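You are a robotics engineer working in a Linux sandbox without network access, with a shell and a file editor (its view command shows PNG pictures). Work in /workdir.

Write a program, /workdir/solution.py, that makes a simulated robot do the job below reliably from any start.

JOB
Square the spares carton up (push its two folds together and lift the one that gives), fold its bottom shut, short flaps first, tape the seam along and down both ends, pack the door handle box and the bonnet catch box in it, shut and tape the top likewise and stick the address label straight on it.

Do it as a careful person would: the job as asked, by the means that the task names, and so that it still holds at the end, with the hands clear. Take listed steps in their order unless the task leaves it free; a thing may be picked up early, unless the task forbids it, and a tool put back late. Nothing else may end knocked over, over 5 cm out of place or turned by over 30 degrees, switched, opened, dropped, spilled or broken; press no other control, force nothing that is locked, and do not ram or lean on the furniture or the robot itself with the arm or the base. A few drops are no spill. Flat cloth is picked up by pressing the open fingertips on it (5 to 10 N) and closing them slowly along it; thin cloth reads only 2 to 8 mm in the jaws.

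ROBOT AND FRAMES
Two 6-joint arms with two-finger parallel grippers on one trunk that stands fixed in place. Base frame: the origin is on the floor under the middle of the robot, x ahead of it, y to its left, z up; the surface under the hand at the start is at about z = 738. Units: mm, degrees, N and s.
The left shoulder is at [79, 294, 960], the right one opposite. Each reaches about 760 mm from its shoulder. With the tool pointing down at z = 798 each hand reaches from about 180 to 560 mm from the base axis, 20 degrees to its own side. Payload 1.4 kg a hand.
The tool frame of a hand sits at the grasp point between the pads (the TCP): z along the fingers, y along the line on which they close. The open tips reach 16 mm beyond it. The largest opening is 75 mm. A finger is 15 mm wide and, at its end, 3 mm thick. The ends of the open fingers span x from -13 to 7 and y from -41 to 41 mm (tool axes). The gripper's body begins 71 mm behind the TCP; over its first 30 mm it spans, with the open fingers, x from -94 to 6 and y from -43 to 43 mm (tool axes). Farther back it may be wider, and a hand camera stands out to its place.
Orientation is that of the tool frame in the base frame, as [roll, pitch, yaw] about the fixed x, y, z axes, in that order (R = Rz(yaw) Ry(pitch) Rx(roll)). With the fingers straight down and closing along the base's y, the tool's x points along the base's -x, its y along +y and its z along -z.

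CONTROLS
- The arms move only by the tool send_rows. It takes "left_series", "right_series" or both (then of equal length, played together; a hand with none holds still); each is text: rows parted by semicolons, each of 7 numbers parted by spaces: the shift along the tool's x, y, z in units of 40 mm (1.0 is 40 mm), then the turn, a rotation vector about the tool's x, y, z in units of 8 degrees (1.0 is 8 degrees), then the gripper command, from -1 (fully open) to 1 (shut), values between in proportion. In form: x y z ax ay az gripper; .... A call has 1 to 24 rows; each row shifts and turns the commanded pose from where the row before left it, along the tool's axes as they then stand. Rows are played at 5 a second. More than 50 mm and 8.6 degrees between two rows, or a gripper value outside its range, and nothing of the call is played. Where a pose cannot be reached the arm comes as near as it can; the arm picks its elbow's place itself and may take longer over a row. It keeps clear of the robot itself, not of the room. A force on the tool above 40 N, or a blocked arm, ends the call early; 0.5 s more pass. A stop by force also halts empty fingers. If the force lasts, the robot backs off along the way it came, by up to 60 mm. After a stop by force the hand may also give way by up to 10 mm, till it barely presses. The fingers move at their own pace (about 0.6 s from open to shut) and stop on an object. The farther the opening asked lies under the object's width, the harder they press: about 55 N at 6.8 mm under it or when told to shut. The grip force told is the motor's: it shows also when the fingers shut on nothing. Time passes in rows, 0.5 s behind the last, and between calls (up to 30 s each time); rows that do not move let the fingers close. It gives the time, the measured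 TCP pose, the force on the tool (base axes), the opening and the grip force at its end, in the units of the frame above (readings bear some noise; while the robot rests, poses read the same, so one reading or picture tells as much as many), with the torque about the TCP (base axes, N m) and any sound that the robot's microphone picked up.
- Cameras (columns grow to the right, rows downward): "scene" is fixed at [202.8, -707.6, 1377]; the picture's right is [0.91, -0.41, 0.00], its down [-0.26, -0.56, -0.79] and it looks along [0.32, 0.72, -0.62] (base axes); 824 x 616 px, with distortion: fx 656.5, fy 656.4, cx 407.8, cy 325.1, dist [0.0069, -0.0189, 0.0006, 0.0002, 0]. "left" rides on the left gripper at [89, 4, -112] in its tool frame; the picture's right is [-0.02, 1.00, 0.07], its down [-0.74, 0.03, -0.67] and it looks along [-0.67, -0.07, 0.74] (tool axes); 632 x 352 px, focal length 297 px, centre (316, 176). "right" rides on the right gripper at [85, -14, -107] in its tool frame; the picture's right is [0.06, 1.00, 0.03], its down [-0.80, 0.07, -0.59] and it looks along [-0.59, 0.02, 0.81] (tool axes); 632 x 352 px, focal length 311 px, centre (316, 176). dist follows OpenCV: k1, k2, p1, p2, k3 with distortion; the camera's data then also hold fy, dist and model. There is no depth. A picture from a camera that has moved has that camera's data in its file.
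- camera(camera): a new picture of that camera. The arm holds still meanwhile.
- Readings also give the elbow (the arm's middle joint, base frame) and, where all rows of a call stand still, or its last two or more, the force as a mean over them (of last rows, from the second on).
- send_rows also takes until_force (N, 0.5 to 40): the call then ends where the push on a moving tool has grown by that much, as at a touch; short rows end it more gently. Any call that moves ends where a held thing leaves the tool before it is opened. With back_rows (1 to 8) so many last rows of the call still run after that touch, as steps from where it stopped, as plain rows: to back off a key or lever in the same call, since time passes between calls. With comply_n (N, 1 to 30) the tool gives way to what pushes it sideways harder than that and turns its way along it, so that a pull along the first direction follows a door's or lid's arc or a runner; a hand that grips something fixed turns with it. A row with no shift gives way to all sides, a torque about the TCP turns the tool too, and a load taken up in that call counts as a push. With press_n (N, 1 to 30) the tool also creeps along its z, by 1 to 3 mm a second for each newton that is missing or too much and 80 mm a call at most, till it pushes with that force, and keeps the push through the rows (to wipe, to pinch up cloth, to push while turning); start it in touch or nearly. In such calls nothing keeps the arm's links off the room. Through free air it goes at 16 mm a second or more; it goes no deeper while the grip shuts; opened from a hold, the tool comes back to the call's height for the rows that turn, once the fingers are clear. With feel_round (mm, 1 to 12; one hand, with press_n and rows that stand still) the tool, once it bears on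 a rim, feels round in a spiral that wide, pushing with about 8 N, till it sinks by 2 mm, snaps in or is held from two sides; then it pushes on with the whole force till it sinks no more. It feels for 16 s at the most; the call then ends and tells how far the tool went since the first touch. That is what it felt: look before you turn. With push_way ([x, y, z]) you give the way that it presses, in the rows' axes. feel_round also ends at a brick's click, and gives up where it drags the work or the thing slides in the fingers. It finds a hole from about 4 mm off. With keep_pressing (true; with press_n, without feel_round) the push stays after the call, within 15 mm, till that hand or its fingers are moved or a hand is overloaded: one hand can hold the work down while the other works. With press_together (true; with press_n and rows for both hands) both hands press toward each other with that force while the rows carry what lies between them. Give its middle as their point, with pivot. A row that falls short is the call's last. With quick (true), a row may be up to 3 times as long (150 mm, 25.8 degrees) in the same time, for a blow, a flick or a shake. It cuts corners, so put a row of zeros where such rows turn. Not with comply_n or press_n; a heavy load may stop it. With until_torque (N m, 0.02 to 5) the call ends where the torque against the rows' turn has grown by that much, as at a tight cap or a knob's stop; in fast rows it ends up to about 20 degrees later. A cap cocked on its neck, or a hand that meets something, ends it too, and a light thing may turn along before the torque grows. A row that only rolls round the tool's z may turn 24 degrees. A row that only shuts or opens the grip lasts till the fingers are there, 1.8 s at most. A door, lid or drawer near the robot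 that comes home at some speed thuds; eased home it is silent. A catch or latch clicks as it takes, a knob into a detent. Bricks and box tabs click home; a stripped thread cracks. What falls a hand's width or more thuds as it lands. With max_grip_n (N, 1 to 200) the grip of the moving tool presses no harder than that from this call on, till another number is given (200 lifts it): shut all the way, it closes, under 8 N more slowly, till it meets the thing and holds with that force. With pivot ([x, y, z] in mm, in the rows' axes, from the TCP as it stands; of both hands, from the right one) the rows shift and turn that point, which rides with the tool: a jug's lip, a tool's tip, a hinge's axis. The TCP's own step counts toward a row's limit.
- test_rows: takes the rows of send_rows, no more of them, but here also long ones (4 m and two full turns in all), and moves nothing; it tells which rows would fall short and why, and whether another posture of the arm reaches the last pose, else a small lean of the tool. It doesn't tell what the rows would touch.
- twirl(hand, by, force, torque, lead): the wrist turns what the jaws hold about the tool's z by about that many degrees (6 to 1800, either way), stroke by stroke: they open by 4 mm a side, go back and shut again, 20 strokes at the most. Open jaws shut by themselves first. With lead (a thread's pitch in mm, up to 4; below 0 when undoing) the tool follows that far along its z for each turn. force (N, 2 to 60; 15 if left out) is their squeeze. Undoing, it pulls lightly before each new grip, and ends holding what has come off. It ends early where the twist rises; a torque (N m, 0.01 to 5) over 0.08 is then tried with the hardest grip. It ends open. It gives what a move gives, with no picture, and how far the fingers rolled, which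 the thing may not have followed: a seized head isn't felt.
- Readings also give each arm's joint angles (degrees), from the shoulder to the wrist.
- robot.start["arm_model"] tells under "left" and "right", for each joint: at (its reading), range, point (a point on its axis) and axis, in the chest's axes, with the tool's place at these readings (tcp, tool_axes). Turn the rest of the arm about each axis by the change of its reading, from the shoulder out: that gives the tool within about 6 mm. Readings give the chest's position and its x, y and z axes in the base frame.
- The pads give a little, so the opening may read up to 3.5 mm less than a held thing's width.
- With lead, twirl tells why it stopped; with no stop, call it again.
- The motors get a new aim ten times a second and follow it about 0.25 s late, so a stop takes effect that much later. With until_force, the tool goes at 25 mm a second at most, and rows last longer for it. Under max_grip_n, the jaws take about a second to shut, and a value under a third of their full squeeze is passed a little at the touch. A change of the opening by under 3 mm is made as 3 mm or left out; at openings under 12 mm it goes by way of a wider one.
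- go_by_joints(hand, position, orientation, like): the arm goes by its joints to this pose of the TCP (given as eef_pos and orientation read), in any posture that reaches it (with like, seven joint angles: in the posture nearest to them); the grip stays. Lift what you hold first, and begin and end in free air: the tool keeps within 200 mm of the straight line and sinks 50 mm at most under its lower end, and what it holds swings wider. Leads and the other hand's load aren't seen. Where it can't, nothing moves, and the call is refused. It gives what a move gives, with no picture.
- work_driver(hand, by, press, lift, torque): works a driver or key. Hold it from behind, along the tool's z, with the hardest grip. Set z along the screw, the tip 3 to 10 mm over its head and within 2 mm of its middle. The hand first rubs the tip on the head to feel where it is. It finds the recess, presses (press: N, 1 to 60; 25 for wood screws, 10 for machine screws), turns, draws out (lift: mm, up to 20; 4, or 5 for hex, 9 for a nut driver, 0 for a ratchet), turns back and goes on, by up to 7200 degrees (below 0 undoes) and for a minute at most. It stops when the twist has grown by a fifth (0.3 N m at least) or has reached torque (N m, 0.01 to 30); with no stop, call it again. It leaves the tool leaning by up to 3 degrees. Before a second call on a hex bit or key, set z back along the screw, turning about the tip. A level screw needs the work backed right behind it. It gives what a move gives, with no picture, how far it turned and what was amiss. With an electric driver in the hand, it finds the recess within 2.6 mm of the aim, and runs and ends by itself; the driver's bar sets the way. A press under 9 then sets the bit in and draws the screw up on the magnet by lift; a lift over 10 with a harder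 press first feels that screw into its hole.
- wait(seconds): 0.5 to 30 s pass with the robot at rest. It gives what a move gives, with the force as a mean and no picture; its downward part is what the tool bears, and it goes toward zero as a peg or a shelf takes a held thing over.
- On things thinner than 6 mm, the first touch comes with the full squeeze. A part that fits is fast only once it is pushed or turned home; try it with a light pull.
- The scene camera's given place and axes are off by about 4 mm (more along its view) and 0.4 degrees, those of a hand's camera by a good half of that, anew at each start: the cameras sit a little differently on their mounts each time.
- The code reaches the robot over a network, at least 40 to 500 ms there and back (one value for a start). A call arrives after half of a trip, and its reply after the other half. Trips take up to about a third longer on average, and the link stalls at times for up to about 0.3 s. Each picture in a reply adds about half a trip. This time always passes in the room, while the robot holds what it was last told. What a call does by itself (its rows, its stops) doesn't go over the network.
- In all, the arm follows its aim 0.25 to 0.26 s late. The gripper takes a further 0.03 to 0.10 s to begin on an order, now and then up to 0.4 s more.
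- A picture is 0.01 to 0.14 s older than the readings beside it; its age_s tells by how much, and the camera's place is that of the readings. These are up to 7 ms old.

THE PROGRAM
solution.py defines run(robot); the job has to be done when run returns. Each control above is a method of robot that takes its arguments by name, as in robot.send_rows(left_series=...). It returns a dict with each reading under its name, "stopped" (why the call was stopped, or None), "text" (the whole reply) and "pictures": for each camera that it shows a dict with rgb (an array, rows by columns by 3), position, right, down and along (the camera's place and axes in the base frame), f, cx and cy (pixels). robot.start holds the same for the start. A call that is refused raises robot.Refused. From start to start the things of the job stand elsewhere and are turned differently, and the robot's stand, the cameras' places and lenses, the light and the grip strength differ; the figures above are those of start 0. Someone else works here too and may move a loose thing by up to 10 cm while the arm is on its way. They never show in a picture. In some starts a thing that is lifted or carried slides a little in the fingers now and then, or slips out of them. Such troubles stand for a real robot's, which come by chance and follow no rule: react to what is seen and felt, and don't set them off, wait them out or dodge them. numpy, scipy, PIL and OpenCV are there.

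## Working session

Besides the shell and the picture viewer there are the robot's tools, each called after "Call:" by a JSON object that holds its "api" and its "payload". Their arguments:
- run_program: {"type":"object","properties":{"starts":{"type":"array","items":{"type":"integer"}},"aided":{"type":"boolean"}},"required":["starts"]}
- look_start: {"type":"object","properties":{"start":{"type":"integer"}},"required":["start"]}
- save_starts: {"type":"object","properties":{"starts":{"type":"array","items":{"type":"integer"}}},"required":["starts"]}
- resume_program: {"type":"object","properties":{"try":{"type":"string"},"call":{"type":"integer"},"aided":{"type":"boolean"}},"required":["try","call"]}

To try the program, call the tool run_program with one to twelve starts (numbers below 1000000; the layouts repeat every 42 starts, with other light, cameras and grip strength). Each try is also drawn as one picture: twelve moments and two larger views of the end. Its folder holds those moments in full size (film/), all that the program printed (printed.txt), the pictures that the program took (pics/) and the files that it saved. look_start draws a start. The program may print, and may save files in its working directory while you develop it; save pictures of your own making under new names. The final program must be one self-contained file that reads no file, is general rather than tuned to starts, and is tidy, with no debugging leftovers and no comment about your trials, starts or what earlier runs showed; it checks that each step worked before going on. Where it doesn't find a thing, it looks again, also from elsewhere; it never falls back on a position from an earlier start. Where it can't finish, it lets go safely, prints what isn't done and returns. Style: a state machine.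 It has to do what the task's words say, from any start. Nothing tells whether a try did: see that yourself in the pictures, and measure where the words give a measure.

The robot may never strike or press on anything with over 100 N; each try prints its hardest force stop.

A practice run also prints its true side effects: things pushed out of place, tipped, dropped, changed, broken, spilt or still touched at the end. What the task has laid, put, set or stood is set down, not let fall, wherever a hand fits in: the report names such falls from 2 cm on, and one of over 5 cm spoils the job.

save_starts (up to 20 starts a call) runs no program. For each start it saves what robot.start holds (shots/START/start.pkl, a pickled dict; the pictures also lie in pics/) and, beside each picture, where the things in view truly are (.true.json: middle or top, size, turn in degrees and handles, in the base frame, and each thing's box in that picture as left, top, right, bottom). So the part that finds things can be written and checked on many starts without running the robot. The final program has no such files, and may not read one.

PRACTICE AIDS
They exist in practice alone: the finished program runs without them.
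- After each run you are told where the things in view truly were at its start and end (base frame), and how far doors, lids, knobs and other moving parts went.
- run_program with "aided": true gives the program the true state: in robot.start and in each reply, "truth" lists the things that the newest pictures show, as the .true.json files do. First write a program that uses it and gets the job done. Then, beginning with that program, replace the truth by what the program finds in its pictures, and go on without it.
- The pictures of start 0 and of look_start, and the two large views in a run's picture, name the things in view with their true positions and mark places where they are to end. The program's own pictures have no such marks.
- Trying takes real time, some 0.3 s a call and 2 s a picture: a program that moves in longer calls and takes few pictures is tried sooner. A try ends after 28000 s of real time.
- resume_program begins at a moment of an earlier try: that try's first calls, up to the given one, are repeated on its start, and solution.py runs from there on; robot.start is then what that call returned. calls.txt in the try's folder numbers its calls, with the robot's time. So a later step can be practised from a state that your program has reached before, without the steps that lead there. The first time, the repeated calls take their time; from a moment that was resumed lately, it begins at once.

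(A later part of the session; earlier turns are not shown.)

```bash
cd /workdir && cat src/rig.py
```

```text
# ---------------------------------------------------------------- moving the arms
# A way is a list of stations. A station is a true tool pose, or such a pose and the force
# with which the tool is to push there; the soft joints are sent that much beyond the pose.

NO_PUSH = np.zeros(3)
TRUNK = [block(np.eye(4), (-200, -438, 0), (168, 438, 860)),
         block(np.eye(4), (-100, -50, 0), (10, 50, 2000))]


class Trouble(Exception):
    """A step cannot go on as planned."""


class NoRoom(Trouble):
    """A move was not begun, because it is out of reach or something is in its way."""


def other_hand(hand):
    return HANDS[hand == "left"]


def with_push(station):
    return station if isinstance(station, tuple) else (station, NO_PUSH)


def poses_of(way):
    return np.array([with_push(station)[0] for station in way])


class Arm:
    """One arm: where it is read, where it truly aims, and what it holds."""

    def __init__(self, hand, reply):
        self.hand = hand
        self.offsets = np.zeros(6)          # true joint angles less the read ones
        self.read_joints, self.push = np.zeros(6), NO_PUSH
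        self.take(None)
        self.read(reply)
        self.opening = self.width
        self.rest_here()

    def read(self, reply):
        turn = Rotation.from_euler("xyz", reply[self.hand + "_orientation"], degrees=True)
        self.reading = pose(reply[self.hand + "_eef_pos"], turn.as_matrix())
        q = joints_for(self.hand, self.reading)[0]
        q += droop(self.hand, q, self.load(q, self.push))
        q[0] = np.clip(self.read_joints[0], q[0] - PLAY[0], q[0] + PLAY[0])
        self.read_joints = q
        self.width, self.posture = reply[self.hand + "_width"], list(reply[self.hand + "_joint angles"])

    def rest_here(self):
        self.command, self.joints = self.reading, self.read_joints + self.offsets
        self.push, self.trim = NO_PUSH, np.zeros(6)

    def take(self, thing, grip=None):
        """Notes what the hand holds, by which grip, and from which point it then pushes."""
        self.thing, self.grip, self.held, self.point = thing, grip, (), TIP
        if thing:
            balls = thing.balls()
            self.held = np.c_[apply(inv(grip), balls[:, :3]), balls[:, 3]]
            self.point = apply(inv(grip), thing.point)

    @property
    def aim(self):
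        return link_frames(self.hand, self.joints)[-1]

    @property
    def place(self):
        return link_frames(self.hand, self.read_joints + self.offsets)[-1]

    @property
    def busy(self):
        return len(self.held) > 0 or self.push.any()

    @property
    def holds(self):
        return bool(self.thing) and abs(self.width + 1 - self.thing.girth) < 9

    @property
    def lag(self):
        """From where the point that pushes is, to where it should be."""
        return apply(self.aim, self.point) - apply(self.place, self.point)

    def balls(self):
        return shunned(arm_balls(self.hand, self.joints, self.width, self.held))

    def sweeps(self, way):
        """The balls of the arm at all stations of a way."""
        q = self.solve(poses_of(way))[0]
        centres, radii = shunned(arm_balls(self.hand, q, self.width, self.held))
        return centres.reshape(-1, 3), np.tile(radii, len(way))

    def solve(self, poses):
        q, margin = joints_for(self.hand, poses)
        read = q - self.offsets
        return q, np.minimum(margin, np.minimum(read - JOINT_LOW, JOINT_HIGH - read).min(-1))

    def takes(self, postures, poses):
        """Whether the arm takes just these postures for their poses, with room to spare."""
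        q, margin = self.solve(poses)
        return (np.abs(q - postures).max(-1) < 1) & (margin > 6)

    def load(self, q, push):
        """The motors' torque for a push and for the weight of what is held."""
        tool = link_frames(self.hand, q)[-1]
        torque = jacobian(self.hand, q, apply(tool, self.point))[:, :3] @ push
        if self.thing:
            balance = apply(tool @ inv(self.grip), self.thing.balance)
            torque += jacobian(self.hand, q, balance)[:, 2] * self.thing.weight
        return torque

    def command_for(self, q, push):
        load = self.load(q, push)
        q = q - self.offsets - droop(self.hand, q, load) + self.trim + np.degrees(load / STIFFNESS)
        return link_frames(self.hand, np.clip(q, JOINT_LOW + 2, JOINT_HIGH - 2))[-1]

    def series(self, commands):
        """The text of the rows that lead from the present command through some others."""
        grip, lines = np.clip(1 - self.opening / 37.5, -1, 1), []
        for a, b in itertools.pairwise([self.command, *commands]):
            step = inv(a) @ b
            numbers = [*step[:3, 3] / 40, *to_rotvec(step[:3, :3]) / 8, grip]
            lines.append(" ".join(f"{n:.5f}" for n in numbers))
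        return "; ".join(lines)


class Rig:
    """Plans and plays the moves of both arms."""

    def __init__(self, robot):
        self.robot = robot
        self.arms = {hand: Arm(hand, robot.start) for hand in HANDS}
        self.sounds = ""

    def note(self, reply):
        for arm in self.arms.values():
            arm.read(reply)
        self.sounds += str(reply.get("heard") or "")

    def wait(self, seconds):
        self.note(self.robot.wait(seconds=seconds))

    def play(self, rows, **options):
        """Plays rows of (joint angles, push, command) for one hand or both."""
        for first in range(0, len(next(iter(rows.values()))), 24):
            call = {self.arms[hand]: rows[hand][first:first + 24] for hand in rows}
            reply = self.robot.send_rows(**options, **{
                arm.hand + "_series": arm.series([row[2] for row in call[arm]]) for arm in call})
            for arm in call:
                arm.joints, arm.push, arm.command = call[arm][-1]
            self.note(reply)
            if reply["stopped"]:
                for arm in call:
                    arm.rest_here()
                raise Trouble(reply["stopped"])
            for hand in rows:
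                if f"{hand} hand out of reach" in reply["text"]:
                    self.realign(hand)

    def rows_along(self, legs, step, turn):
        """Cuts legs into rows; a leg gives, for each hand, joint angles and push at t in 0..1."""
        rows = {hand: [] for hand in legs[0]}
        last = {hand: self.arms[hand].command for hand in rows}
        loaded = {hand: self.arms[hand].command_for(*at(0)) for hand, at in legs[0].items()}
        for left in range(round(max(apart(last[hand], loaded[hand])[1] for hand in rows) / 4), 0, -1):
            for hand, at in legs[0].items():
                last[hand] = blend(last[hand], loaded[hand], 1 / left)
                rows[hand].append((*at(0), last[hand]))
        for leg in legs:
            count = 1
            for hand, at in leg.items():
                point = pose(self.arms[hand].point)
                far, turned = apart(*[self.arms[hand].command_for(*at(t)) @ point for t in (0, 1)])
                count = max(count, math.ceil(max(far / step, turned / turn)))
            while True:
                new = {hand: [(*s, self.arms[hand].command_for(*s))
                              for s in map(at, np.linspace(0, 1, count + 1)[1:])]
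                       for hand, at in leg.items()}
                steps = [apart(a, b) for hand in new for a, b in
                         itertools.pairwise([last[hand]] + [row[2] for row in new[hand]])]
                if np.all(np.max(steps, 0) < (48, 8.4)):
                    break
                count += 1 + count // 3
                if count > 300:
                    raise Trouble("the arm cannot follow that way")
            for hand in rows:
                rows[hand] += new[hand]
                last[hand] = new[hand][-1][2]
        return rows

    def follow(self, step=20, turn=6, **ways):
        """Takes the hands straight from station to station, in step with each other."""
        def line(arm, a, b):
            point = pose(arm.point)

            def at(t):
                q, margin = arm.solve(blend(a[0] @ point, b[0] @ point, t) @ inv(point))
                if margin < -4:
                    raise NoRoom(f"the {arm.hand} hand cannot reach that pose")
                return q, a[1] + t * (b[1] - a[1])
            return at

        legs = [{} for _ in range(max(map(len, ways.values())))]
        for hand, way in ways.items():
            arm = self.arms[hand]
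            way = [(arm.aim, arm.push)] + [with_push(s) for s in way + way[-1:] * len(legs)]
            for leg, (a, b) in zip(legs, itertools.pairwise(way)):
                leg[hand] = line(arm, a, b)
        self.play(self.rows_along(legs, step, turn))

    def go(self, step=20, turn=6, **stations):
        self.follow(step, turn, **{hand: [station] for hand, station in stations.items()})

    def jaws(self, squeeze=200, **openings):
        rows = {}
        for hand, opening in openings.items():
            arm = self.arms[hand]
            arm.opening = opening
            rows[hand] = [(arm.joints, arm.push, arm.command)]
        self.play(rows, max_grip_n=squeeze)

    def settle(self, hand):
        """Takes out, in free air, what friction leaves between aim and place."""
        arm = self.arms[hand]
        arm.trim = arm.trim + np.clip(arm.joints - arm.read_joints - arm.offsets, -2, 2)
        self.go(**{hand: arm.aim})

    def track(self, hand, way):
        """Rolls along a surface, and takes out at each station how far the hand has strayed."""
        arm = self.arms[hand]
        for T, push in way:
            self.go(8, 4, **{hand: (T, push)})
            normal = push / max(np.linalg.norm(push), 0.5)
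            given = normal * (arm.lag @ normal)
            if np.linalg.norm(arm.lag - given) > 45:
                raise Trouble(f"the {hand} hand has strayed from its way")
            strayed = arm.solve(shifted(T, -given))[0] - arm.read_joints - arm.offsets
            arm.trim = arm.trim + 0.7 * np.clip(strayed, -2.5, 2.5)

    def realign(self, hand):
        """Makes the robot's commanded pose agree with the one that is kept here."""
        arm = self.arms[hand]
        for arm.command in (arm.command, arm.reading):
            turn = Rotation.from_matrix(arm.command[:3, :3]).as_euler("xyz", degrees=True)
            with suppress(self.robot.Refused):
                return self.note(self.robot.go_by_joints(
                    hand=hand, position=arm.command[:3, 3].tolist(), orientation=turn.tolist(),
                    like=arm.posture))
        raise Trouble(f"the {hand} hand is at the end of its reach")

    def steer(self, stations, squeeze):
        """Brings what both hands squeeze along a direction on to its place against friction."""
        lead = {hand: np.zeros(3) for hand in stations}
        for _ in range(2):
            miss = {hand: (self.arms[hand].lag - lead[hand]) * (1, 1, 0) for hand in stations}
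            common = sum(miss.values()) @ squeeze / 2
            for hand in stations:
                lead[hand] += 0.7 * (miss[hand] + (common - miss[hand] @ squeeze) * squeeze)
            self.go(8, **{hand: (shifted(T, lead[hand]), push) for hand, (T, push) in stations.items()})

    def bend(self, hand, stroke, inward):
        """One hand bends a flap along a stroke, and the other holds against it. Early in the
        stroke, both push harder till they have come as near to each other as they should."""
        def push_to(stations, extra=0):
            stations = [(T, push + extra * inward) for T, push in stations]
            self.follow(6, 5, **{hand: stations, holder.hand: [
                (hold, down - (push @ inward) * inward) for _, push in stations]})

        pusher, holder = self.arms[hand], self.arms[other_hand(hand)]
        hold, down, more = holder.aim, holder.push * Z, 0
        slack = holder.lag * down.any()
        push_to(stroke[:1])
        for station in stroke[1:4]:
            for _ in range(4):
                push_to([station], more)
                lag = (pusher.lag - holder.lag + slack) @ inward
                more += np.clip(0.08 * (lag + 2), -1.5, 1.5)
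                if lag < 5:
                    break
            if lag > 15:
                raise Trouble("a flap does not give")
        push_to(stroke[4:])

    def clearance(self, hand, q, blocks, opening, held, other, touching=False):
        """The least gap of each posture; with touching, the fingertips are left out."""
        balls = arm_balls(hand, q, opening, held)
        gaps = gaps_to_blocks(balls, blocks + TRUNK)
        upper, lower = [(balls[0][..., part, :], balls[1][part])
                        for part in (slice(0, 4), slice(11, None))]
        gap = np.minimum(gaps[..., 1:-4 if touching else None].min(-1),
                         gap_between(upper, lower) - 10)
        return gap if other is None else np.minimum(gap, gap_between(shunned(balls), other) - 15)

    def rate(self, hand, poses, blocks, opening=0, held=(), other=None):
        """For each row of poses, the least room that it leaves, in mm or in degrees of a joint."""
        q, room = self.arms[hand].solve(poses)
        room = room.min(-1)
        near = room > -5
        if near.any():
            gaps = [self.clearance(hand, some, blocks, opening, held, other, touching=True).min(-1)
                    for some in np.array_split(q[near], 1 + near.sum() // 150)]
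            room[near] = np.minimum(room[near], np.concatenate(gaps))
        return room

    def choose(self, hand, make, options, blocks, cost=lambda *option: 0, ample=10, **carried):
        """Of all combinations of options, the one for which make gives the best way."""
        options = list(itertools.product(*options))
        room = self.rate(hand, np.array([poses_of(make(*o)) for o in options]), blocks, **carried)
        merit = 4 * np.minimum(room, ample) + 20 * np.minimum(room, 2) - [cost(*o) for o in options]
        if room[merit.argmax()] < -3:
            raise NoRoom(f"the {hand} hand has no room for that")
        return options[merit.argmax()]

    def swing(self, hand, postures):
        """Takes an arm straight by its joints through some postures."""
        def line(a, b):
            return {hand: lambda t: (a + t * (b - a), NO_PUSH)}

        arm = self.arms[hand]
        arm.trim = np.zeros(6)
        legs = [line(a, b) for a, b in itertools.pairwise([arm.joints, *postures])]
        self.play(self.rows_along(legs, *((25, 6) if arm.thing else (40, 8))))

    def travel(self, hand, goal, blocks, berth=12):
        """Takes a hand through free air, by way of up to two other postures."""
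        arm, other = self.arms[hand], self.arms[other_hand(hand)].balls()
        start, (end, margin) = arm.joints, arm.solve(with_push(goal)[0])
        if margin < -3 or gap_between(arm.sweeps([goal]), other) < 5:
            raise NoRoom(f"the {hand} hand cannot reach that pose")

        def gap(q):
            return self.clearance(hand, q, blocks, max(arm.width, arm.opening), arm.held, other)

        def free(a, b):
            t = np.linspace(0, 1, 4 + int(np.abs(b - a).max() / 2.5))
            gaps = gap(a + t[:, None] * (b - a))
            ends = np.minimum(gaps[0] - 2 + 40 * t, gaps[-1] + 38 - 40 * t)
            return np.all(gaps >= np.minimum(berth, ends))

        if free(start, end):
            return self.swing(hand, [end])
        random = np.random.default_rng(0)
        vias = (start + (end - start) * np.clip(random.uniform(-0.5, 1.5, (1500, 1)), 0, 1)
                + random.normal(size=(1500, 6)) * random.uniform(4, 35, (1500, 1)))
        vias = np.clip(vias, JOINT_LOW + 14, JOINT_HIGH - 14)
        vias = vias[arm.takes(vias, link_frames(hand, vias)[-1]) & (gap(vias) > 1.6 * berth)]
        vias = vias[np.argsort(sum(np.linalg.norm(vias - q, axis=1) for q in (start, end)))]
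        firsts, lasts = [], []
        for via in vias[:400]:
            out, back = free(start, via), free(via, end)
            if out and back:
                return self.swing(hand, [via, end])
            firsts += [via] if out else []
            lasts += [via] if back else []
        for a, b in itertools.product(firsts[:40], lasts[:40]):
            if free(a, b):
                return self.swing(hand, [a, b, end])
        if berth > 3:
            return self.travel(hand, goal, blocks, 3)
        raise NoRoom(f"the {hand} hand finds no free way")
```

```bash
cd /workdir && grep -n "def viewpoints" -A48 src/eyes.py; grep -n "def dragging_way" -B6 -A16 src/ways.py; grep -n "def pressing_way" -B3 -A12 src/ways.py; grep -n "DRAGGING\|^PRESSING" src/ways.py; cat src/hooks.py
```

```text
263:    def viewpoints(self, hand, targets, places, blocks, raised=6):
264-        """Postures that face a hand's camera from places to targets, and which are free."""
265-        arm, other = self.rig.arms[hand], self.rig.arms[other_hand(hand)]
266-        sights = targets - places
267-        rolls = rot(Z, self.random.uniform(-120, 120, len(places)))
268-        turns = axes(sights, np.cross(sights, Z)) @ rolls @ rot(X, -raised)
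269-        q, margin = arm.solve(pose(places, turns) @ inv(self.mounts[hand]))
270-        free = (margin > 8) & (np.clip(q[:, 0], *LOOKING_YAWS[hand]) == q[:, 0])
271-        free[free] = self.rig.clearance(hand, q[free], blocks, 75, arm.held, other.balls()) > 15
272-        if not free.any():
273-            raise NoRoom(f"the {hand} camera cannot be turned there")
274-        return q[free], places[free]
275-
276-    def look_at(self, hand, target, place, blocks, across=NO_PUSH):
277-        """A picture of a target from about a place. A long thing, whose direction is given,
278-        is to run across the picture above the fingers."""
279-        arm = self.rig.arms[hand]
280-        scatter = self.random.normal(size=(4000, 3)) * self.random.uniform(10, 180, (4000, 1))
281-        q, places = self.viewpoints(hand, target, place + scatter, blocks, 15 if across.any() else 6)
282-        effort = np.linalg.norm(q - arm.joints, axis=1)
283-        aligned = np.abs(link_frames(hand, q)[-1][:, :3, 1] @ across)
284-        best = np.argmin(np.linalg.norm(places - place, axis=1) + 0.3 * effort - 120 * aligned)
285-        self.rig.travel(hand, link_frames(hand, q[best])[-1], blocks)
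286-        if arm.opening < 75 and not arm.busy:
287-            self.rig.jaws(**{hand: 75})
288-        return self.look(hand)
19-
20-def reaching(hand, point, pitch, roll):
21-    """A hand over a point, its fingers pitched away from its shoulder."""
22-    return rot(Z, heading(point - BASE[hand])) @ rot(Y, -pitch) @ TOOL_DOWN @ rot(Z, roll)
23-
24-
25:def dragging_way(hand, points, press, pitch, roll):
26-    """Presses the fingertips on the first point, draws them along the others and lifts them."""
27-    def at(point, up=0, push=NO_PUSH):
28-        return tip_at(point + Z * up, reaching(hand, points[0], pitch, roll)), press * push
29-
30-    drawn = [at(b, 0, 0.45 * unit(b - a + 1e-6) - Z) for a, b in itertools.pairwise(points)]
31-    return [at(points[0], 35), at(points[0]), at(points[0], 0, -Z), *drawn, at(points[-1]), at(points[-1], 35)]
32-
33-
34-DRAGGING = ((-10, 0, 10, 20, 30, 40, 50, 60, 68), (0, 45, -45))
35-
36-
37-def squaring_way(carton, hand, side, tilt, twist):
38-    """The left fingertips stand on the bench as a stop. The right ones push the carton against
39-    them, and lead its right fold up and over."""
40-    flat, out = carton.skew < 20, OUTWARD[hand] * X
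41-    base = carton.frame @ pose(-(75 * cos(carton.skew) + 10) * X)
260-SHUTTING = [(40, 34, 28)]
261-
262-
263:def pressing_way(top, point, force, bearing, tilt, roll):
264-    """Shut fingers come down on a point of the top."""
265-    turn = stance(1, tilt, twist=bearing) @ rot(Z, roll)
266-    return [touch(top, turn, (*point, up), -Z * down) for up, down in ((28, 0), (3, 0), (3, force))]
267-
268-
269-PRESSING = (range(0, 360, 15), (25, 40, 55, 65), range(0, 360, 45))
270-
271-
272-def steadying_way(top, *option):
273-    return pressing_way(top, (-15, 45), 15, *option)
274-
275-
34:DRAGGING = ((-10, 0, 10, 20, 30, 40, 50, 60, 68), (0, 45, -45))
269:PRESSING = (range(0, 360, 15), (25, 40, 55, 65), range(0, 360, 45))


# ======== dev hooks
import pickle, builtins, base64, zlib, time as _time, traceback as _tb
np.set_printoptions(precision=1, suppress=True, linewidth=170)
_LOG=open('out.txt','w'); _CALLS=[]; _VIEWS=[]; _SNAPS=[]
def print(*a): builtins.print(*a,file=_LOG,flush=True)
def _freeze(o):
    if isinstance(o,_Rec): return {'__c':'robot'}
    if isinstance(o,dict): return {k:_freeze(v) for k,v in o.items()}
    if type(o) in (list,tuple): return type(o)(_freeze(v) for v in o)
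    if type(o).__name__ in globals() and hasattr(o,'__dict__') and not callable(o):
        return {'__c':type(o).__name__,'__id':id(o),**{k:_freeze(v) for k,v in vars(o).items() if not (isinstance(o,View) and k not in('camera','lens','given','place','joints','widths','held','number'))}}
    return o
def _thaw(o,robot,seen):
    if isinstance(o,dict) and '__c' in o:
        if o['__c']=='robot': return robot
        if o['__id'] not in seen:
            seen[o['__id']]=x=object.__new__(globals()[o['__c']]); vars(x).update({k:_thaw(v,robot,seen) for k,v in o.items() if k[:2]!='__'})
        return seen[o['__id']]
    if isinstance(o,dict): return {k:_thaw(v,robot,seen) for k,v in o.items()}
    if type(o) in (list,tuple): return type(o)(_thaw(v,robot,seen) for v in o)
    return o
class _Rec:
    def __init__(s,robot): s.robot=robot; s.start=s.last=robot.start; s.Refused=robot.Refused; s.pics=0; s.truth={}
    def __getattr__(s,name):
        def call(**kw):
            r=getattr(s.robot,name)(**kw); s.pics+=name=='camera'
            if 'clock' in r: s.last=r
            s.truth.update({t['name']:dict(t,clock=s.last['clock']) for t in r.get('truth') or []})
            _CALLS.append((name,kw,{k:v for k,v in r.items() if k!='pictures'}))
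            if name=='send_rows':
                for l in r['text'].split('\n'):
                    if l and not l.startswith(('left_','right_','chest','clock','left j','right j','stops so','hardest','stopped')): print('  !',r['clock'],l[:170])
            return r
        return call
_vinit=View.__init__
def _vi(self,camera,picture,arms):
    _vinit(self,camera,picture,arms); self.number=_R.pics; _VIEWS.append(_freeze(self))
View.__init__=_vi
def run(robot):
    global _R,_J
    _R=_Rec(robot); _J=None
    try:
        if _RESUME:
            _J=_thaw(pickle.loads(zlib.decompress(base64.b64decode(_RESUME))),_R,{})
            _J.visits=Counter()
        else: _J=Job(_R)
        _main(_J)
    except Exception as e: print('CRASH',repr(e)[:200],' '.join('%s:%d'%(f.name,f.lineno) for f in _tb.extract_tb(e.__traceback__)[3:]))
    finally: print('peak MB',__import__('resource').getrusage(0).ru_maxrss//1024); pickle.dump(dict(calls=_CALLS,views=_VIEWS,snaps=_SNAPS,end=_freeze(_J)),open('log.pkl','wb'))
def _main(job): job.run()
```

```bash
cd /workdir && cat src/hooks2.py; cat tools/snap.py; grep -n '"tape"' src/*.py
```

```text
_T0=_time.process_time()
def _truth_of(t):
    """true frame of a thing (moved into the calibrated frame once the gauge is known)"""
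    T=_R.truth; n={'tape gun':'blue tape gun','address label':'label feeder','carton':'spares carton'}.get(t.name,t.name); G=getattr(_J,'gauge',np.eye(4)); extra=''
    if t.name=='carton':
        T={k.replace('spares carton ',''):v for k,v in T.items() if v['clock']>=_R.last['clock']-12}
        wall=[n for n in ('left wall','right wall','back wall') if n in T][0]
        w=-unit(T[wall]['axis']); th=T[wall]['now'] if wall!='back wall' else 180-T[wall]['now']
        u=sum(sg*unit(T[n]['axis']) for n,sg in (('back bottom flap',1),('back top flap',-1),('front bottom flap',-1),('front top flap',1)) if n in T)
        R=axes(np.cross(u,w),u); d=R@vec(cos(th),0,sin(th))*75; a=R[:,0]*105
        c=np.mean([vec(*T[n]['pivot'])-o for n,o in (('left wall',-a+d),('right wall',a-d),('back wall',a+d)) if n in T],0); up=w[2]>.5
        fl=[T.get(s+(' top' if up else ' bottom')+' flap',{}).get('now',np.nan) for s in (('right','front','left','back') if up else SIDES)]
        extra='skew %.0f/%.0f rblf '%(t.skew,180-th if up else th)+' '.join('%.0f/%.0f'%(getattr(t,s),a) for s,a in zip(SIDES,fl))+(' TILT %.0f'%np.degrees(np.arccos(w[2])) if .1<abs(w[2])<.997 else '')
        return G@pose(c,rot(Z,heading(u))),t.middle,extra
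    return G@level(*T[n]['centre'][:2],T[n]['foot_top_z'][0],T[n]['yaw']),t.frame[:3,3],'tilt %s'%T[n]['tilt'] if T[n]['tilt'] else ''
def _cmp(t,tag=''):
    try: F,p,x=_truth_of(t); e='err %s %.1f %s'%((p-F[:3,3]).round().astype(int),wrap(t.yaw-heading(F[:3,0]),180),x)
    except Exception as ex: e='skew %.0f rblf %s'%(t.skew,[int(getattr(t,s)) for s in SIDES]) if t.name=='carton' else ''
    print('  see',t.name[:6],'#%d'%_R.pics,'(%.0f %.0f %.0f)'%(t.x,t.y,t.yaw),e,tag,*['lie',t.lie]*bool(t.lie))
def _wrap(cls,name,after):
    f=getattr(cls,name)
    def g(self,*a,**k): r=f(self,*a,**k); after(self,r,*a,**k); return r
    setattr(cls,name,g)
_wrap(Thing,'follow',lambda t,r,views,*a:_cmp(t,'%.2f'%t.likeness(t.clearest(views,2))+('' if r else ' NOT FOUND')))
def _gauge(j,r):
    if _R.truth:
        TH=[j.carton,j.feeder,*j.boxes]+[j.gun]*('blue tape gun' in _R.truth)
        A=np.array([t.frame[:3,3] for t in TH]); A[0]=j.carton.middle
        _R.truth={k:dict(v,clock=1e9) for k,v in _R.truth.items()}; B=np.array([_truth_of(t)[0][:3,3] for t in TH]); up=np.array([[0,0,150]])
        R=Rotation.align_vectors(np.r_[A-A.mean(0),up],np.r_[B-B.mean(0),up])[0].as_matrix(); j.gauge=pose(A.mean(0)-R@B.mean(0),R); print('  gauge',A.mean(0)-B.mean(0),to_rotvec(R),'worst',np.abs(apply(j.gauge,B)-A).max(0))
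        _R.truth={k:dict(v,clock=0) for k,v in _R.truth.items()}
    print('  bench',j.bench.frame[:3,3],round(heading(j.bench.frame[:3,0])),*['%s (%.0f %.0f %.0f)'%(t.name[:4],t.x,t.y,t.yaw) for t in j.things()])
def _gauge2(j,r):
    try: _gauge(j,r)
    except Exception as e: print('  no gauge',repr(e))
_wrap(Job,'survey',_gauge2)
_VERB=False
def _fol(rig,r,*a,**ways):
    if _VERB:
        C=_J.carton.top if _J.at_state in('tape','label','fold_short','fold_long') else _J.carton.frame; print('    t%.0f'%_R.last['clock'],*[x for h in ways for x in (h[0],apply(inv(C)@rig.arms[h].place,rig.arms[h].point).round().astype(int),'lag',(rig.arms[h].lag@C[:3,:3]).round().astype(int),'w%.0f'%rig.arms[h].width)],' '.join('%s%.0f'%(''.join(w[0] for w in n.split()[2:4]),t['now']) for n,t in sorted(_R.truth.items()) if abs(t.get('now',0))>2 and abs(t['now']-90)>3.5 and t['clock']==_R.last['clock'] and 'k wall' not in n and 'ht wall' not in n and not (_J.carton.lower and 'bottom' in n)))
_wrap(Rig,'follow',_fol)
_wrap(Rig,'choose',lambda s,r,h,*a,**k:_VERB and print('    choose',h,r if np.ndim(r[0])==0 else ''))
_step=Job.step; _STOP=None
def _st(self,state):
    global _FIRST
    if _RESUME and state=='come_home': state=self.at_state
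    self.at_state=state
    if self.leaflet: self.rig.wait(0.5)
    _SNAPS.append((state,_R.last['clock'],pickle.loads(pickle.dumps(_freeze(self))))); print('%d %s t%.0f cpu%.0f'%(len(_SNAPS)-1,state,_R.last['clock'],_time.process_time()-_T0))
    if (state==_STOP and len(_SNAPS)>1) or not hasattr(self,state) or sum(s[0]=='recover' for s in _SNAPS)>_MAXREC: return None
    return _step(self,state)
Job.step=_st
_wrap(HeldGun,'sight',lambda h,r,b:print('  sight #%d slid %.0f swung %.1f support %.0f'%(_R.pics,h.slid,h.swung,h.support([b])[0])))
_TC=[None]
def _tc(c,r,v): _TC[0]=r
_wrap(Carton,'tape_contrast',_tc)
_ct=Job.check_tape
def _ct2(self):
    try: return _ct(self)
    finally: _TC[0] and print('  tape #%d'%_R.pics,(100*_TC[0][0]).round(),'top min %.0f nan %d'%(100*np.nanmin(_TC[0][1]),np.isnan(_TC[0][1]).sum()),(100*_TC[0][2]).round())
Job.check_tape=_ct2
def _lf(l,r,views): F=inv(_J.carton.top)@l.frame; print('  label #%d at'%_R.pics,F[:2,3].round(),'yaw %.1f like %.2f'%(heading(F[:3,0]),l.likeness(views)))
_wrap(Label,'fit',_lf)
"""J=job('059',k): the Job of a snapshot (k=None: end), offline"""
import sys,pickle,glob,os,time
exec(open('/workdir/tools/off.py').read())
for _n in ('ways','job'): exec(compile(open('/workdir/src/%s.py'%_n).read(),'/workdir/src/%s.py'%_n,'exec'))
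_h=open('/workdir/src/hooks.py').read(); exec(_h[_h.index('def _thaw'):_h.index('class _Rec')])
def job(d,k=None):
    L=pickle.load(open(rundir(d)+'/log.pkl','rb')); return _thaw(L['end'] if k is None else L['snaps'][k][2],None,{})
def why(J,hand,T,blocks,opening=0,held=()):
    q,m=J.arms[hand].solve(T); b=arm_balls(hand,q,opening,held); g=np.array([gaps_to_blocks(b,[k]) for k in blocks+TRUNK])[:,1:-4]; i,j=np.unravel_index(g.argmin(),g.shape)
    return 'q %s margin %.0f gap %.0f block %d/%d ball %d'%(q.round(),m,g.min(),i,len(blocks),j+1)
def trace(d,k,t0,t1,frame='frame',least=0):
    """tips in the carton frame of snapshot k, with true wall/flap angles"""
    J=job(d,k); L=pickle.load(open(rundir(d)+'/log.pkl','rb')); C=getattr(J.carton,frame) if isinstance(frame,str) else frame
    for n,kw,r in L['calls']:
        H=[h for h in HANDS if h+'_series' in kw]
        if t0<=r.get('clock',0)<=t1 and H and max(np.linalg.norm(r[h+'_force']) for h in H)>least:
            for h in H: J.arms[h].read(r)
            print(r['clock'],*['%s%d %s F%s'%(h[0],kw[h+'_series'].count(';')+1,apply(inv(C)@J.arms[h].place,J.arms[h].point).round().astype(int),(vec(*r[h+'_force'])@C[:3,:3]).round().astype(int)) for h in H],' '.join('%s%.0f'%(''.join(w[0] for w in t['name'].split()[2:4]),t['now']) for t in r.get('truth') or [] if 'now' in t and abs(t['now'])>2 and 'back wall' not in t['name'] and 'right wall' not in t['name'] and not (J.carton.lower and 'bottom' in t['name'])),r.get('heard') or '',tipped(r,C))
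def grid(ims,cols=3,w=421):
    ims=[cv2.resize(i,(w,w*352//632),interpolation=cv2.INTER_AREA) for i in ims]; ims+=[0*ims[0]]*(-len(ims)%cols)
    cv2.imwrite('/workdir/v/a.png',np.vstack([np.hstack(ims[i:i+cols]) for i in range(0,len(ims),cols)]))
def seen(d,nos,things=()): return [draw(v,things) for v in developed(d+'$',nos)[1].values()]
np.set_printoptions(precision=1,suppress=True,linewidth=170)
def tipped(r,C):
    for t in r.get('truth') or []:
        if t['name'].endswith(' wall'):
            w=-unit(t['axis'])@C[:3,:3]; return 'T%s'%np.degrees(np.arcsin(w[:2]*np.sign(w[2]))).round().astype(int) if .5<abs(w[2])<.9993 else ''
    return ''
def spans(state,pat='06[1-9]*'):
    for d in sorted(glob.glob('/workdir/runs/'+pat)):
        try: S=pickle.load(open(d+'/log.pkl','rb'))['snaps']
        except Exception: continue
        for k,s in enumerate(S[:-1]):
            if s[0]==state: yield d.split('/')[-1]+'$',k,s[1],S[k+1][1]
def best(J,hand,make,options,room,show=True,**k):
    O=list(itertools.product(*options)); W=np.array([poses_of(make(*o)) for o in O]); r=J.rig.rate(hand,W,room,**k); o=r.argmax()
    each=[J.rig.rate(hand,T[None,None],room,**k)[0] for T in W[o]]; i=int(np.argmin(each))
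    if show: print(hand,O[o],'room %.0f at %d:'%(r[o],i),why(J,hand,W[o][i],room,k.get('opening',0)))
    return W[o]
def cmds(d,k,h):
    L=pickle.load(open(rundir(d)+'/log.pkl','rb')); J=job(d,k); T=J.arms[h].command; t0=L['snaps'][k][1]
    for n,kw,r in L['calls']:
        if r.get('clock',0)>t0+.01 and n=='go_by_joints' and kw['hand']==h: T=pose(kw['position'],Rotation.from_euler('xyz',kw['orientation'],degrees=True).as_matrix())
        if r.get('clock',0)>t0+.01 and h+'_series' in kw:
            for row in kw[h+'_series'].split(';'):
                v=np.array(row.split(),float); T=T@pose(v[:3]*40,from_rotvec(v[3:6]*8))
            J.arms[h].read(r); yield r,T,J.arms[h].reading
def history(d,word):
    L=pickle.load(open(rundir(d)+'/log.pkl','rb')); last={}
    for n,kw,r in L['calls']:
        for t in r.get('truth') or []:
            if word in t['name']:
                p=np.array(t['centre'] if 'centre' in t else t['center'])
                if t['name'] not in last or np.linalg.norm(p-last[t['name']])>3: last[t['name']]=p; print(r['clock'],t['name'],p.round(),t.get('turn'),[h for h in HANDS if h+'_series' in kw])
src/eyes.py:93:                   "tape": np.minimum(brown / 0.08 - 6.5, -redness),
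src/job.py:16:          "tape": (412, -100, (-43,)), "turn": (400, -85, (-55, -63, -47))}
src/job.py:308:                if least > -5 and work == "tape":
src/job.py:444:GO_BACK = {"stand_up": "fold_short", "tape": "check_tape", "check_tape": "take_gun", "check_pack": "pack",
src/job.py:695:        self.slide(self.stand_for("tape"))
src/job.py:701:            return "tape"
src/job.py:816:        if sum(view.sample(view.shows("tape"), seam).sum() for view in views) < 0:
src/ways.py:306:             "tape": [("left", partial(shutting_way, carton.top), SHUTTING),
```

```bash
cd /workdir && sed -n 80,100p src/eyes.py; grep -n '"tape"\|brown\|redness' src/things.py src/eyes.py; grep -n "class Thing" -A125 src/things.py
```

```text
    def develop(self, calibration, cast):
        """Places the picture in the room and rates each pixel, from -100 to 100, by colours."""
        self.place = calibration.place_of(self)
        self.free = ~self.robot_mask(calibration.offsets) & self.rgb.any(2)
        bright, tints = self.tints()
        red, yellow = np.moveaxis(tints - cast, -1, 0)
        lit = np.clip((bright - 22) / 12, 0, 1)
        shade = np.log(bright + 10)
        total, share = [cv2.blur(np.float32(image * self.free), (41, 41)) for image in (shade, 1)]
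        dark = (total / np.maximum(share, 1e-3) - shade) / 0.2
        redness = lit * (red - 0.8 * np.maximum(yellow, 0)) / 0.1 - np.interp(bright, (45, 75), (4.4, 2.4))
        brown, blue = lit * (0.5 * red + 0.87 * yellow), lit * (-0.8 * red - 0.6 * yellow)
        amounts = {"card": np.minimum(brown / 0.065 - 2, -redness),
                   "tape": np.minimum(brown / 0.08 - 6.5, -redness),
                   "warm": np.minimum(red / 0.05 - 4, (135 - bright) / 20),
                   "red": redness, "blue": blue / 0.1 - 2.2,
                   "bluish": np.maximum(blue / 0.04 - 3.5, np.interp(bright, (180, 220), (-1, -0.1))),
                   "ink": lit * np.minimum(yellow - 0.1, 0.15 * yellow - red) / 0.04,
                   "dark": dark}
        amounts["grey"] = np.clip(-np.maximum(amounts["card"], amounts["bluish"]), -1, 0.2)
        self.amounts = {name: np.int8(100 * np.clip(amount, -1, 1)) for name, amount in amounts.items()}
src/eyes.py:90:        redness = lit * (red - 0.8 * np.maximum(yellow, 0)) / 0.1 - np.interp(bright, (45, 75), (4.4, 2.4))
src/eyes.py:91:        brown, blue = lit * (0.5 * red + 0.87 * yellow), lit * (-0.8 * red - 0.6 * yellow)
src/eyes.py:92:        amounts = {"card": np.minimum(brown / 0.065 - 2, -redness),
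src/eyes.py:93:                   "tape": np.minimum(brown / 0.08 - 6.5, -redness),
src/eyes.py:95:                   "red": redness, "blue": blue / 0.1 - 2.2,
24:class Thing:
25-    """Something that stands on the bench; its frame lies on the bench top."""
26-
27-    name, size = "", (0, 0, 0)
28-    sure = 0.5                              # the likeness from which it counts as found
29-    weight, squeeze = 0, 200                # N
30-    stand_off = 140                         # from how far aside it is looked at
31-    lies = (0,)                             # the turns about its length with which it can lie
32-    lie, fallen = 0, False
33-    balance = point = vec(0, 0, 20)         # its centre of gravity, and where it bears on the work
34-
35-    def __init__(self):
36-        self.x, self.y, self.z, self.yaw = 450.0, -200.0, 740.0, 0.0
37-
38-    @property
39-    def frame(self):
40-        return level(self.x, self.y, self.z, self.yaw)
41-
42-    @property
43-    def middle(self):
44-        return apply(self.frame, Z * self.size[2] / 2)
45-
46-    def put(self, frame):
47-        self.x, self.y, self.z, self.yaw = *frame[:3, 3], heading(frame[:3, 0])
48-
49-    def bounds(self):
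50-        """Opposite corners of the blocks that hold the thing, in its frame."""
51-        x, y, z = self.size
52-        return [((-x / 2, -y / 2, 0), (x / 2, y / 2, z))]
53-
54-    def blocks(self):
55-        return [block(self.frame, *corners) for corners in self.bounds()]
56-
57-    def outline(self):
58-        return np.vstack([patch(*corners) for corners in self.bounds()])
59-
60-    def balls(self):
61-        """Balls that fill the thing, in its frame."""
62-        x, y, z = self.size
63-        return np.array([(a, 0, z / 2, 0.55 * y) for a in np.linspace(0.4 * y - x / 2, x / 2 - 0.4 * y, 4)])
64-
65-    def parts(self):
66-        raise NotImplementedError
67-
68-    def guesses(self):
69-        """A copy of the thing for each way in which it may lie."""
70-        guesses = [copy.copy(self) for _ in self.lies]
71-        for guess, lie in zip(guesses, self.lies):
72-            guess.lie = lie
73-        return guesses
74-
75-    def sketch(self):
76-        """The parts by which it is told from above."""
77-        return self.parts()
78-
79-    def support(self, views, count=None):
80-        """The sum of what the pictures show under the drawing, or under so many of its parts,
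81-        and the area of it in view."""
82-        frame = self.frame
83-        parts = [(apply(frame, corners), colour) for corners, colour in self.parts()[:count]]
84-        colours = sorted({colour for _, colour in parts})
85-        total = area = 0
86-        for view in views:
87-            pixels = [view.pixels(corners) for corners, _ in parts]
88-            low, high = [np.clip(end, 0, view.free.shape[::-1]).astype(int)
89-                         for end in (np.vstack(pixels).min(0), np.vstack(pixels).max(0) + 2)]
90-            if np.any(high <= low) or min(view.depths(c).min() for c, _ in parts) < 10:
91-                continue
92-            window = np.s_[low[1]:high[1], low[0]:high[0]]
93-            drawing = np.zeros((high - low)[::-1], np.uint8)
94-            for corners, (_, colour) in zip(pixels, parts):
95-                paint(drawing, corners - low, colours.index(colour) + 1)
96-            for number, colour in enumerate(colours, 1):
97-                total += view.shows(colour, window)[drawing == number].sum() / 100
98-            area += np.count_nonzero(drawing * view.free[window])
99-        return total, area
100-
101-    def likeness(self, views):
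102-        total, area = self.support(views)
103-        return total / (area + 100)
104-
105-    def clearest(self, views, count=10):
106-        return sorted(views, key=lambda view: -self.support([view])[0])[:count]
107-
108-    def is_in(self, views):
109-        return self.likeness(self.clearest(views, 2)) > self.sure
110-
111-    def refine(self, views, **steps):
112-        """Fits the named values, beginning with steps of the given sizes."""
113-        def misfit(values):
114-            vars(self).update(zip(steps, values * sizes))
115-            return -self.support(views)[0]
116-
117-        sizes = vec(*steps.values())
118-        values = np.array([getattr(self, name) for name in steps]) / sizes
119-        for scale in (1, -0.6, 0.3):
120-            simplex = values + scale * np.eye(len(steps) + 1)[:, 1:]
121-            values = minimize(misfit, values, method="Nelder-Mead", options={
122-                "initial_simplex": simplex, "xatol": 0.03, "fatol": np.inf}).x
123-        misfit(values)
124-
125-    def fit(self, views):
126-        self.refine(views, x=6, y=6, yaw=4)
127-
128-    def follow(self, views, bench, reach, others):
129-        """Finds the thing at or within reach of its last place, and tells whether it is sure."""
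130-        here, elsewhere = copy.copy(self), copy.copy(self)
131-        here.fit(views)
132-        if here.likeness(views) < 0.85:
133-            elsewhere.search(views, reach, others)
134-            elsewhere.put(bench.at(elsewhere.x, elsewhere.y, elsewhere.yaw))
135-            elsewhere.fit(views)
136-            if elsewhere.support(views)[0] > 1.05 * max(here.support(views)[0], 0):
137-                here = elsewhere
138-        if found := here.is_in(views):
139-            vars(self).update(vars(here))
140-        return found
141-
142-    def search(self, views, reach, others=()):
143-        """Tries every place within reach of the last one, and every turn, in a view from above."""
144-        grid = np.moveaxis(np.mgrid[-reach:reach:5.0, -reach:reach:5.0, :1][..., 0], 0, -1)
145-        grid += self.frame[:3, 3]
146-        parts, charts = self.sketch(), []
147-        for corners, colour in parts:
148-            points = grid + Z * corners[:, 2].max()
149-            charts.append(sum(view.sample(view.shows(colour), points) / 100 for view in views)
```

```bash
cd /workdir && grep -n "class SmallBox" -A50 src/things.py; grep -n "class Bench" -A50 src/things.py; sed -n 1,19p src/ways.py; grep -n "def arm_balls" -B14 -A25 src/kin.py
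```

```text
167:class SmallBox(Thing):
168-    """A coloured box with a white band along its top. On any other face it is taken as square."""
169-
170-    sure, weight, squeeze, lies = 0.15, 1.5, 20, (0, 90)
171-
172-    def __init__(self, name, colour, length, proportions):
173-        super().__init__()
174-        self.name, self.colour, self.length, self.proportions = name, colour, length, proportions
175-
176-    @property
177-    def size(self):
178-        return self.length * vec(1, *([np.mean(self.proportions)] * 2 if self.lie else self.proportions))
179-
180-    @property
181-    def girth(self):
182-        return self.size[1]
183-
184-    def parts(self):
185-        body = slab((-.5, -.5, 0), (.5, .5, 1)) * self.size, "some " + self.colour
186-        band = slab((-.48, -.42, 1), (.48, -.02, 1)) * self.size, "any"
187-        return [body] if self.lie else [body, band]
188-
189-    def search(self, views, reach, others=()):
190-        def merit(frame):
191-            self.put(frame)
192-            return self.support(views)[0]
193-
194-        super().search(views, reach, others)
195-        self.put(max([self.frame @ level(x, y, 0, yaw) for x in (-15, 0, 15)
196-                      for y in range(-49, 50, 7) for yaw in (0, 180)], key=merit))
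197-
198-
199-class Feeder(Thing):
200-    """The feeder with the label, whose free end points along -y."""
201-
202-    name, size, sure = "address label", (120, 118, 75), 0.35
203-    label_end, loaded = vec(0, -83, 75), True
204-
205-    def blocks(self):
206-        return super().blocks() + [block(self.frame, (-38, -83, 0), (38, 0, 75))] * self.loaded
207-
208-    def parts(self):
209-        return [(slab((-59, -51, 0), (59, 58, 73)), "dark"),
210-                (slab((-38, -83, 75), (38, 31, 75)), "pale")]
211-
212-
213-class Label(Thing):
214-    """The address label where it lies on the carton."""
215-
216-    name = "label"
217-
506:class Bench:
507-    """The bench of 1100 by 800 mm. Its frame lies at the front corner by the side wall, with x
508-    toward the back wall."""
509-
510-    def __init__(self, views, z):
511-        self.plane = vec(0, 0, z)
512-        grid = np.moveaxis(np.mgrid[-1400:1400:4.0, -1400:1400:4.0, z:z + 0.5][..., 0], 0, -1)
513-        total, count = 0, 1
514-        for view in views:
515-            seen = cv2.erode(view.sample(view.free, grid), np.ones((3, 3)))[..., None] > 0.99
516-            shade = view.sample(np.log(view.rgb.mean(2) + 18), grid)
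517-            total, count = total + seen * np.dstack(np.gradient(shade)), count + seen
518-        best = -np.inf
519-        for yaw in range(-65, 30):
520-            turn = cv2.getRotationMatrix2D((350, 350), -yaw, 1)
521-            inward, sideways = np.moveaxis(
522-                cv2.warpAffine(total / count, turn, (700, 700)) @ rot(Z, yaw)[:2, :2], -1, 0)
523-            front, back = [np.cumsum(np.clip((sign * inward - 2 * abs(sideways)) / 0.1, 0, 1), 1)
524-                           for sign in (1, -1)]
525-            side = np.cumsum(np.clip((abs(sideways) - 2 * abs(inward)) / 0.05, 0, 1), 0)
526-            front, back, side = [cv2.dilate(edge, np.ones((3, 3))) + edge for edge in (
527-                front[:, 275:] - front[:, :-275], back[:, 275:] - back[:, :-275],
528-                side[200:] - side[:-200])]
529-            score = front[:-200] + back[200:] + side[:, 275:] + side[:, :-275]
530-            if score.max() > best:
531-                best, (i, j) = score.max(), np.unravel_index(score.argmax(), score.shape)
532-                self.frame = level(*rot(Z, yaw) @ grid[i, j + 275], yaw)
533-
534-    def level_with(self, things):
535-        """Lays the top through the feet of some things."""
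536-        feet = np.array([thing.frame[:3, 3] for thing in things])
537-        spread = feet - feet.mean(0)
538-        slope = np.linalg.solve(spread[:, :2].T @ spread[:, :2] + 150 ** 2 * np.eye(2),
539-                                spread[:, :2].T @ spread[:, 2])
540-        self.plane = np.r_[slope, feet.mean(0) @ np.r_[-slope, 1]]
541-
542-    def at(self, x, y, yaw=0):
543-        return level(x, y, self.plane @ (x, y, 1), yaw)
544-
545-    def places(self, xs, ys, yaws):
546-        return np.array([self.at(*place) for place in itertools.product(xs, ys, yaws)])
547-
548-    def beyond(self):
549-        """Blocks that fill the room around the top."""
550-        return [block(self.frame, (x - 2000, y - 2000, -500), (x + 2000, y + 2000, 500))
551-                for x, y in ((-2000, 0), (2800, 0), (0, 2000), (0, -3100))]
552-
553-    def blocks(self):
554-        top = pose(Z * self.plane[2], axes(np.r_[-self.plane[:2], 1], X))
555-        return [block(top, (-500, -1500, -700), (1500, 1500, 0)),
556-                block(self.frame, (60, -10, -700), (900, 200, 1500)),


# ---------------------------------------------------------------- ways of the hands
# Edges have frames like the flaps' hinges: x along the edge, y outward, z up.

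EITHER = (1, -1)
OUTWARD = {"left": -1, "right": 1}          # each hand's end of the carton, along its x


def stance(side, tilt, lean=0, twist=0):
    """A hand over an edge: its camera toward side * x, tilted outward, leaning toward x."""
    return rot(Z, twist) @ rot(X, -tilt) @ rot(Y, lean) @ axes(-Z, side * X)


def touch(frame, turn, point, push=NO_PUSH):
    """The station with the fingertips at a point; turn, point and push are given in the frame."""
    return frame @ tip_at(vec(*point), turn), frame[:3, :3] @ vec(*push)


175-# ---------------------------------------------------------------- clearance
176-# An arm is a set of balls (x, y, z, radius) on its links; the room is a set of blocks.
177-
178-LINK_BALLS = {
179-    1: [(0, 0, 0, 55), (0, 0, 100, 40), (0, 0, 180, 40)],
180-    2: [(0, 0, 0, 50), (40, 0, 30, 30), (60, 0, 55, 40), (120, 0, 60, 32), (180, 0, 60, 32)],
181-    3: [(0, 0, 0, 44), (50, 0, -30, 30), (72, 0, -74, 40)],
182-    6: [(-44, 0, -166, 42), (-44, 0, -130, 38), (-68, 20, -90, 27), (-68, -20, -90, 27),
183-        (-20, 20, -90, 27), (-20, -20, -90, 27), (20, 0, -115, 14), (55, 0, -115, 14),
184-        (92, 0, -118, 24)]}
185-FINGER_BALLS = np.array([(-82, 2, -54, 13), (-52, 2, -48, 14), (-8, 2, -48, 15), (-28, 2, -30, 13),
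186-                         (-6, 2, -12, 11), (-3, 1, 10, 5)])
187-
188-
189:def arm_balls(hand, q, opening, held=()):
190-    """The balls of an arm; the fingertips come last, after those of what it holds."""
191-    frames = link_frames(hand, q)
192-    fingers = np.repeat(FINGER_BALLS + vec(0, opening / 2, 0, 0), 2, 0)
193-    fingers[::2, 1] *= -1
194-    groups = list(LINK_BALLS.items()) + [(6, np.vstack([np.reshape(held, (-1, 4)), fingers]))]
195-    centres = np.concatenate([apply(frames[i], np.array(b)[:, :3]) for i, b in groups], -2)
196-    return centres, np.concatenate([np.array(b)[:, 3] for _, b in groups])
197-
198-
199-def shunned(balls):
200-    """An arm's balls as the other arm has to keep from them: wider about the elbow."""
201-    centres, radii = balls
202-    return centres, radii + 48 * (np.arange(len(radii)) == 4)
203-
204-
205-def block(frame, low, high):
206-    """A block that spans from low to high in a frame."""
207-    low, high = vec(*low), vec(*high)
208-    return frame @ pose((low + high) / 2), np.abs(high - low) / 2
209-
210-
211-def gaps_to_blocks(balls, blocks):
212-    centres, radii = balls
213-    gap = np.full(centres.shape[:-1], 999.0)
214-    for frame, half in blocks:
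```

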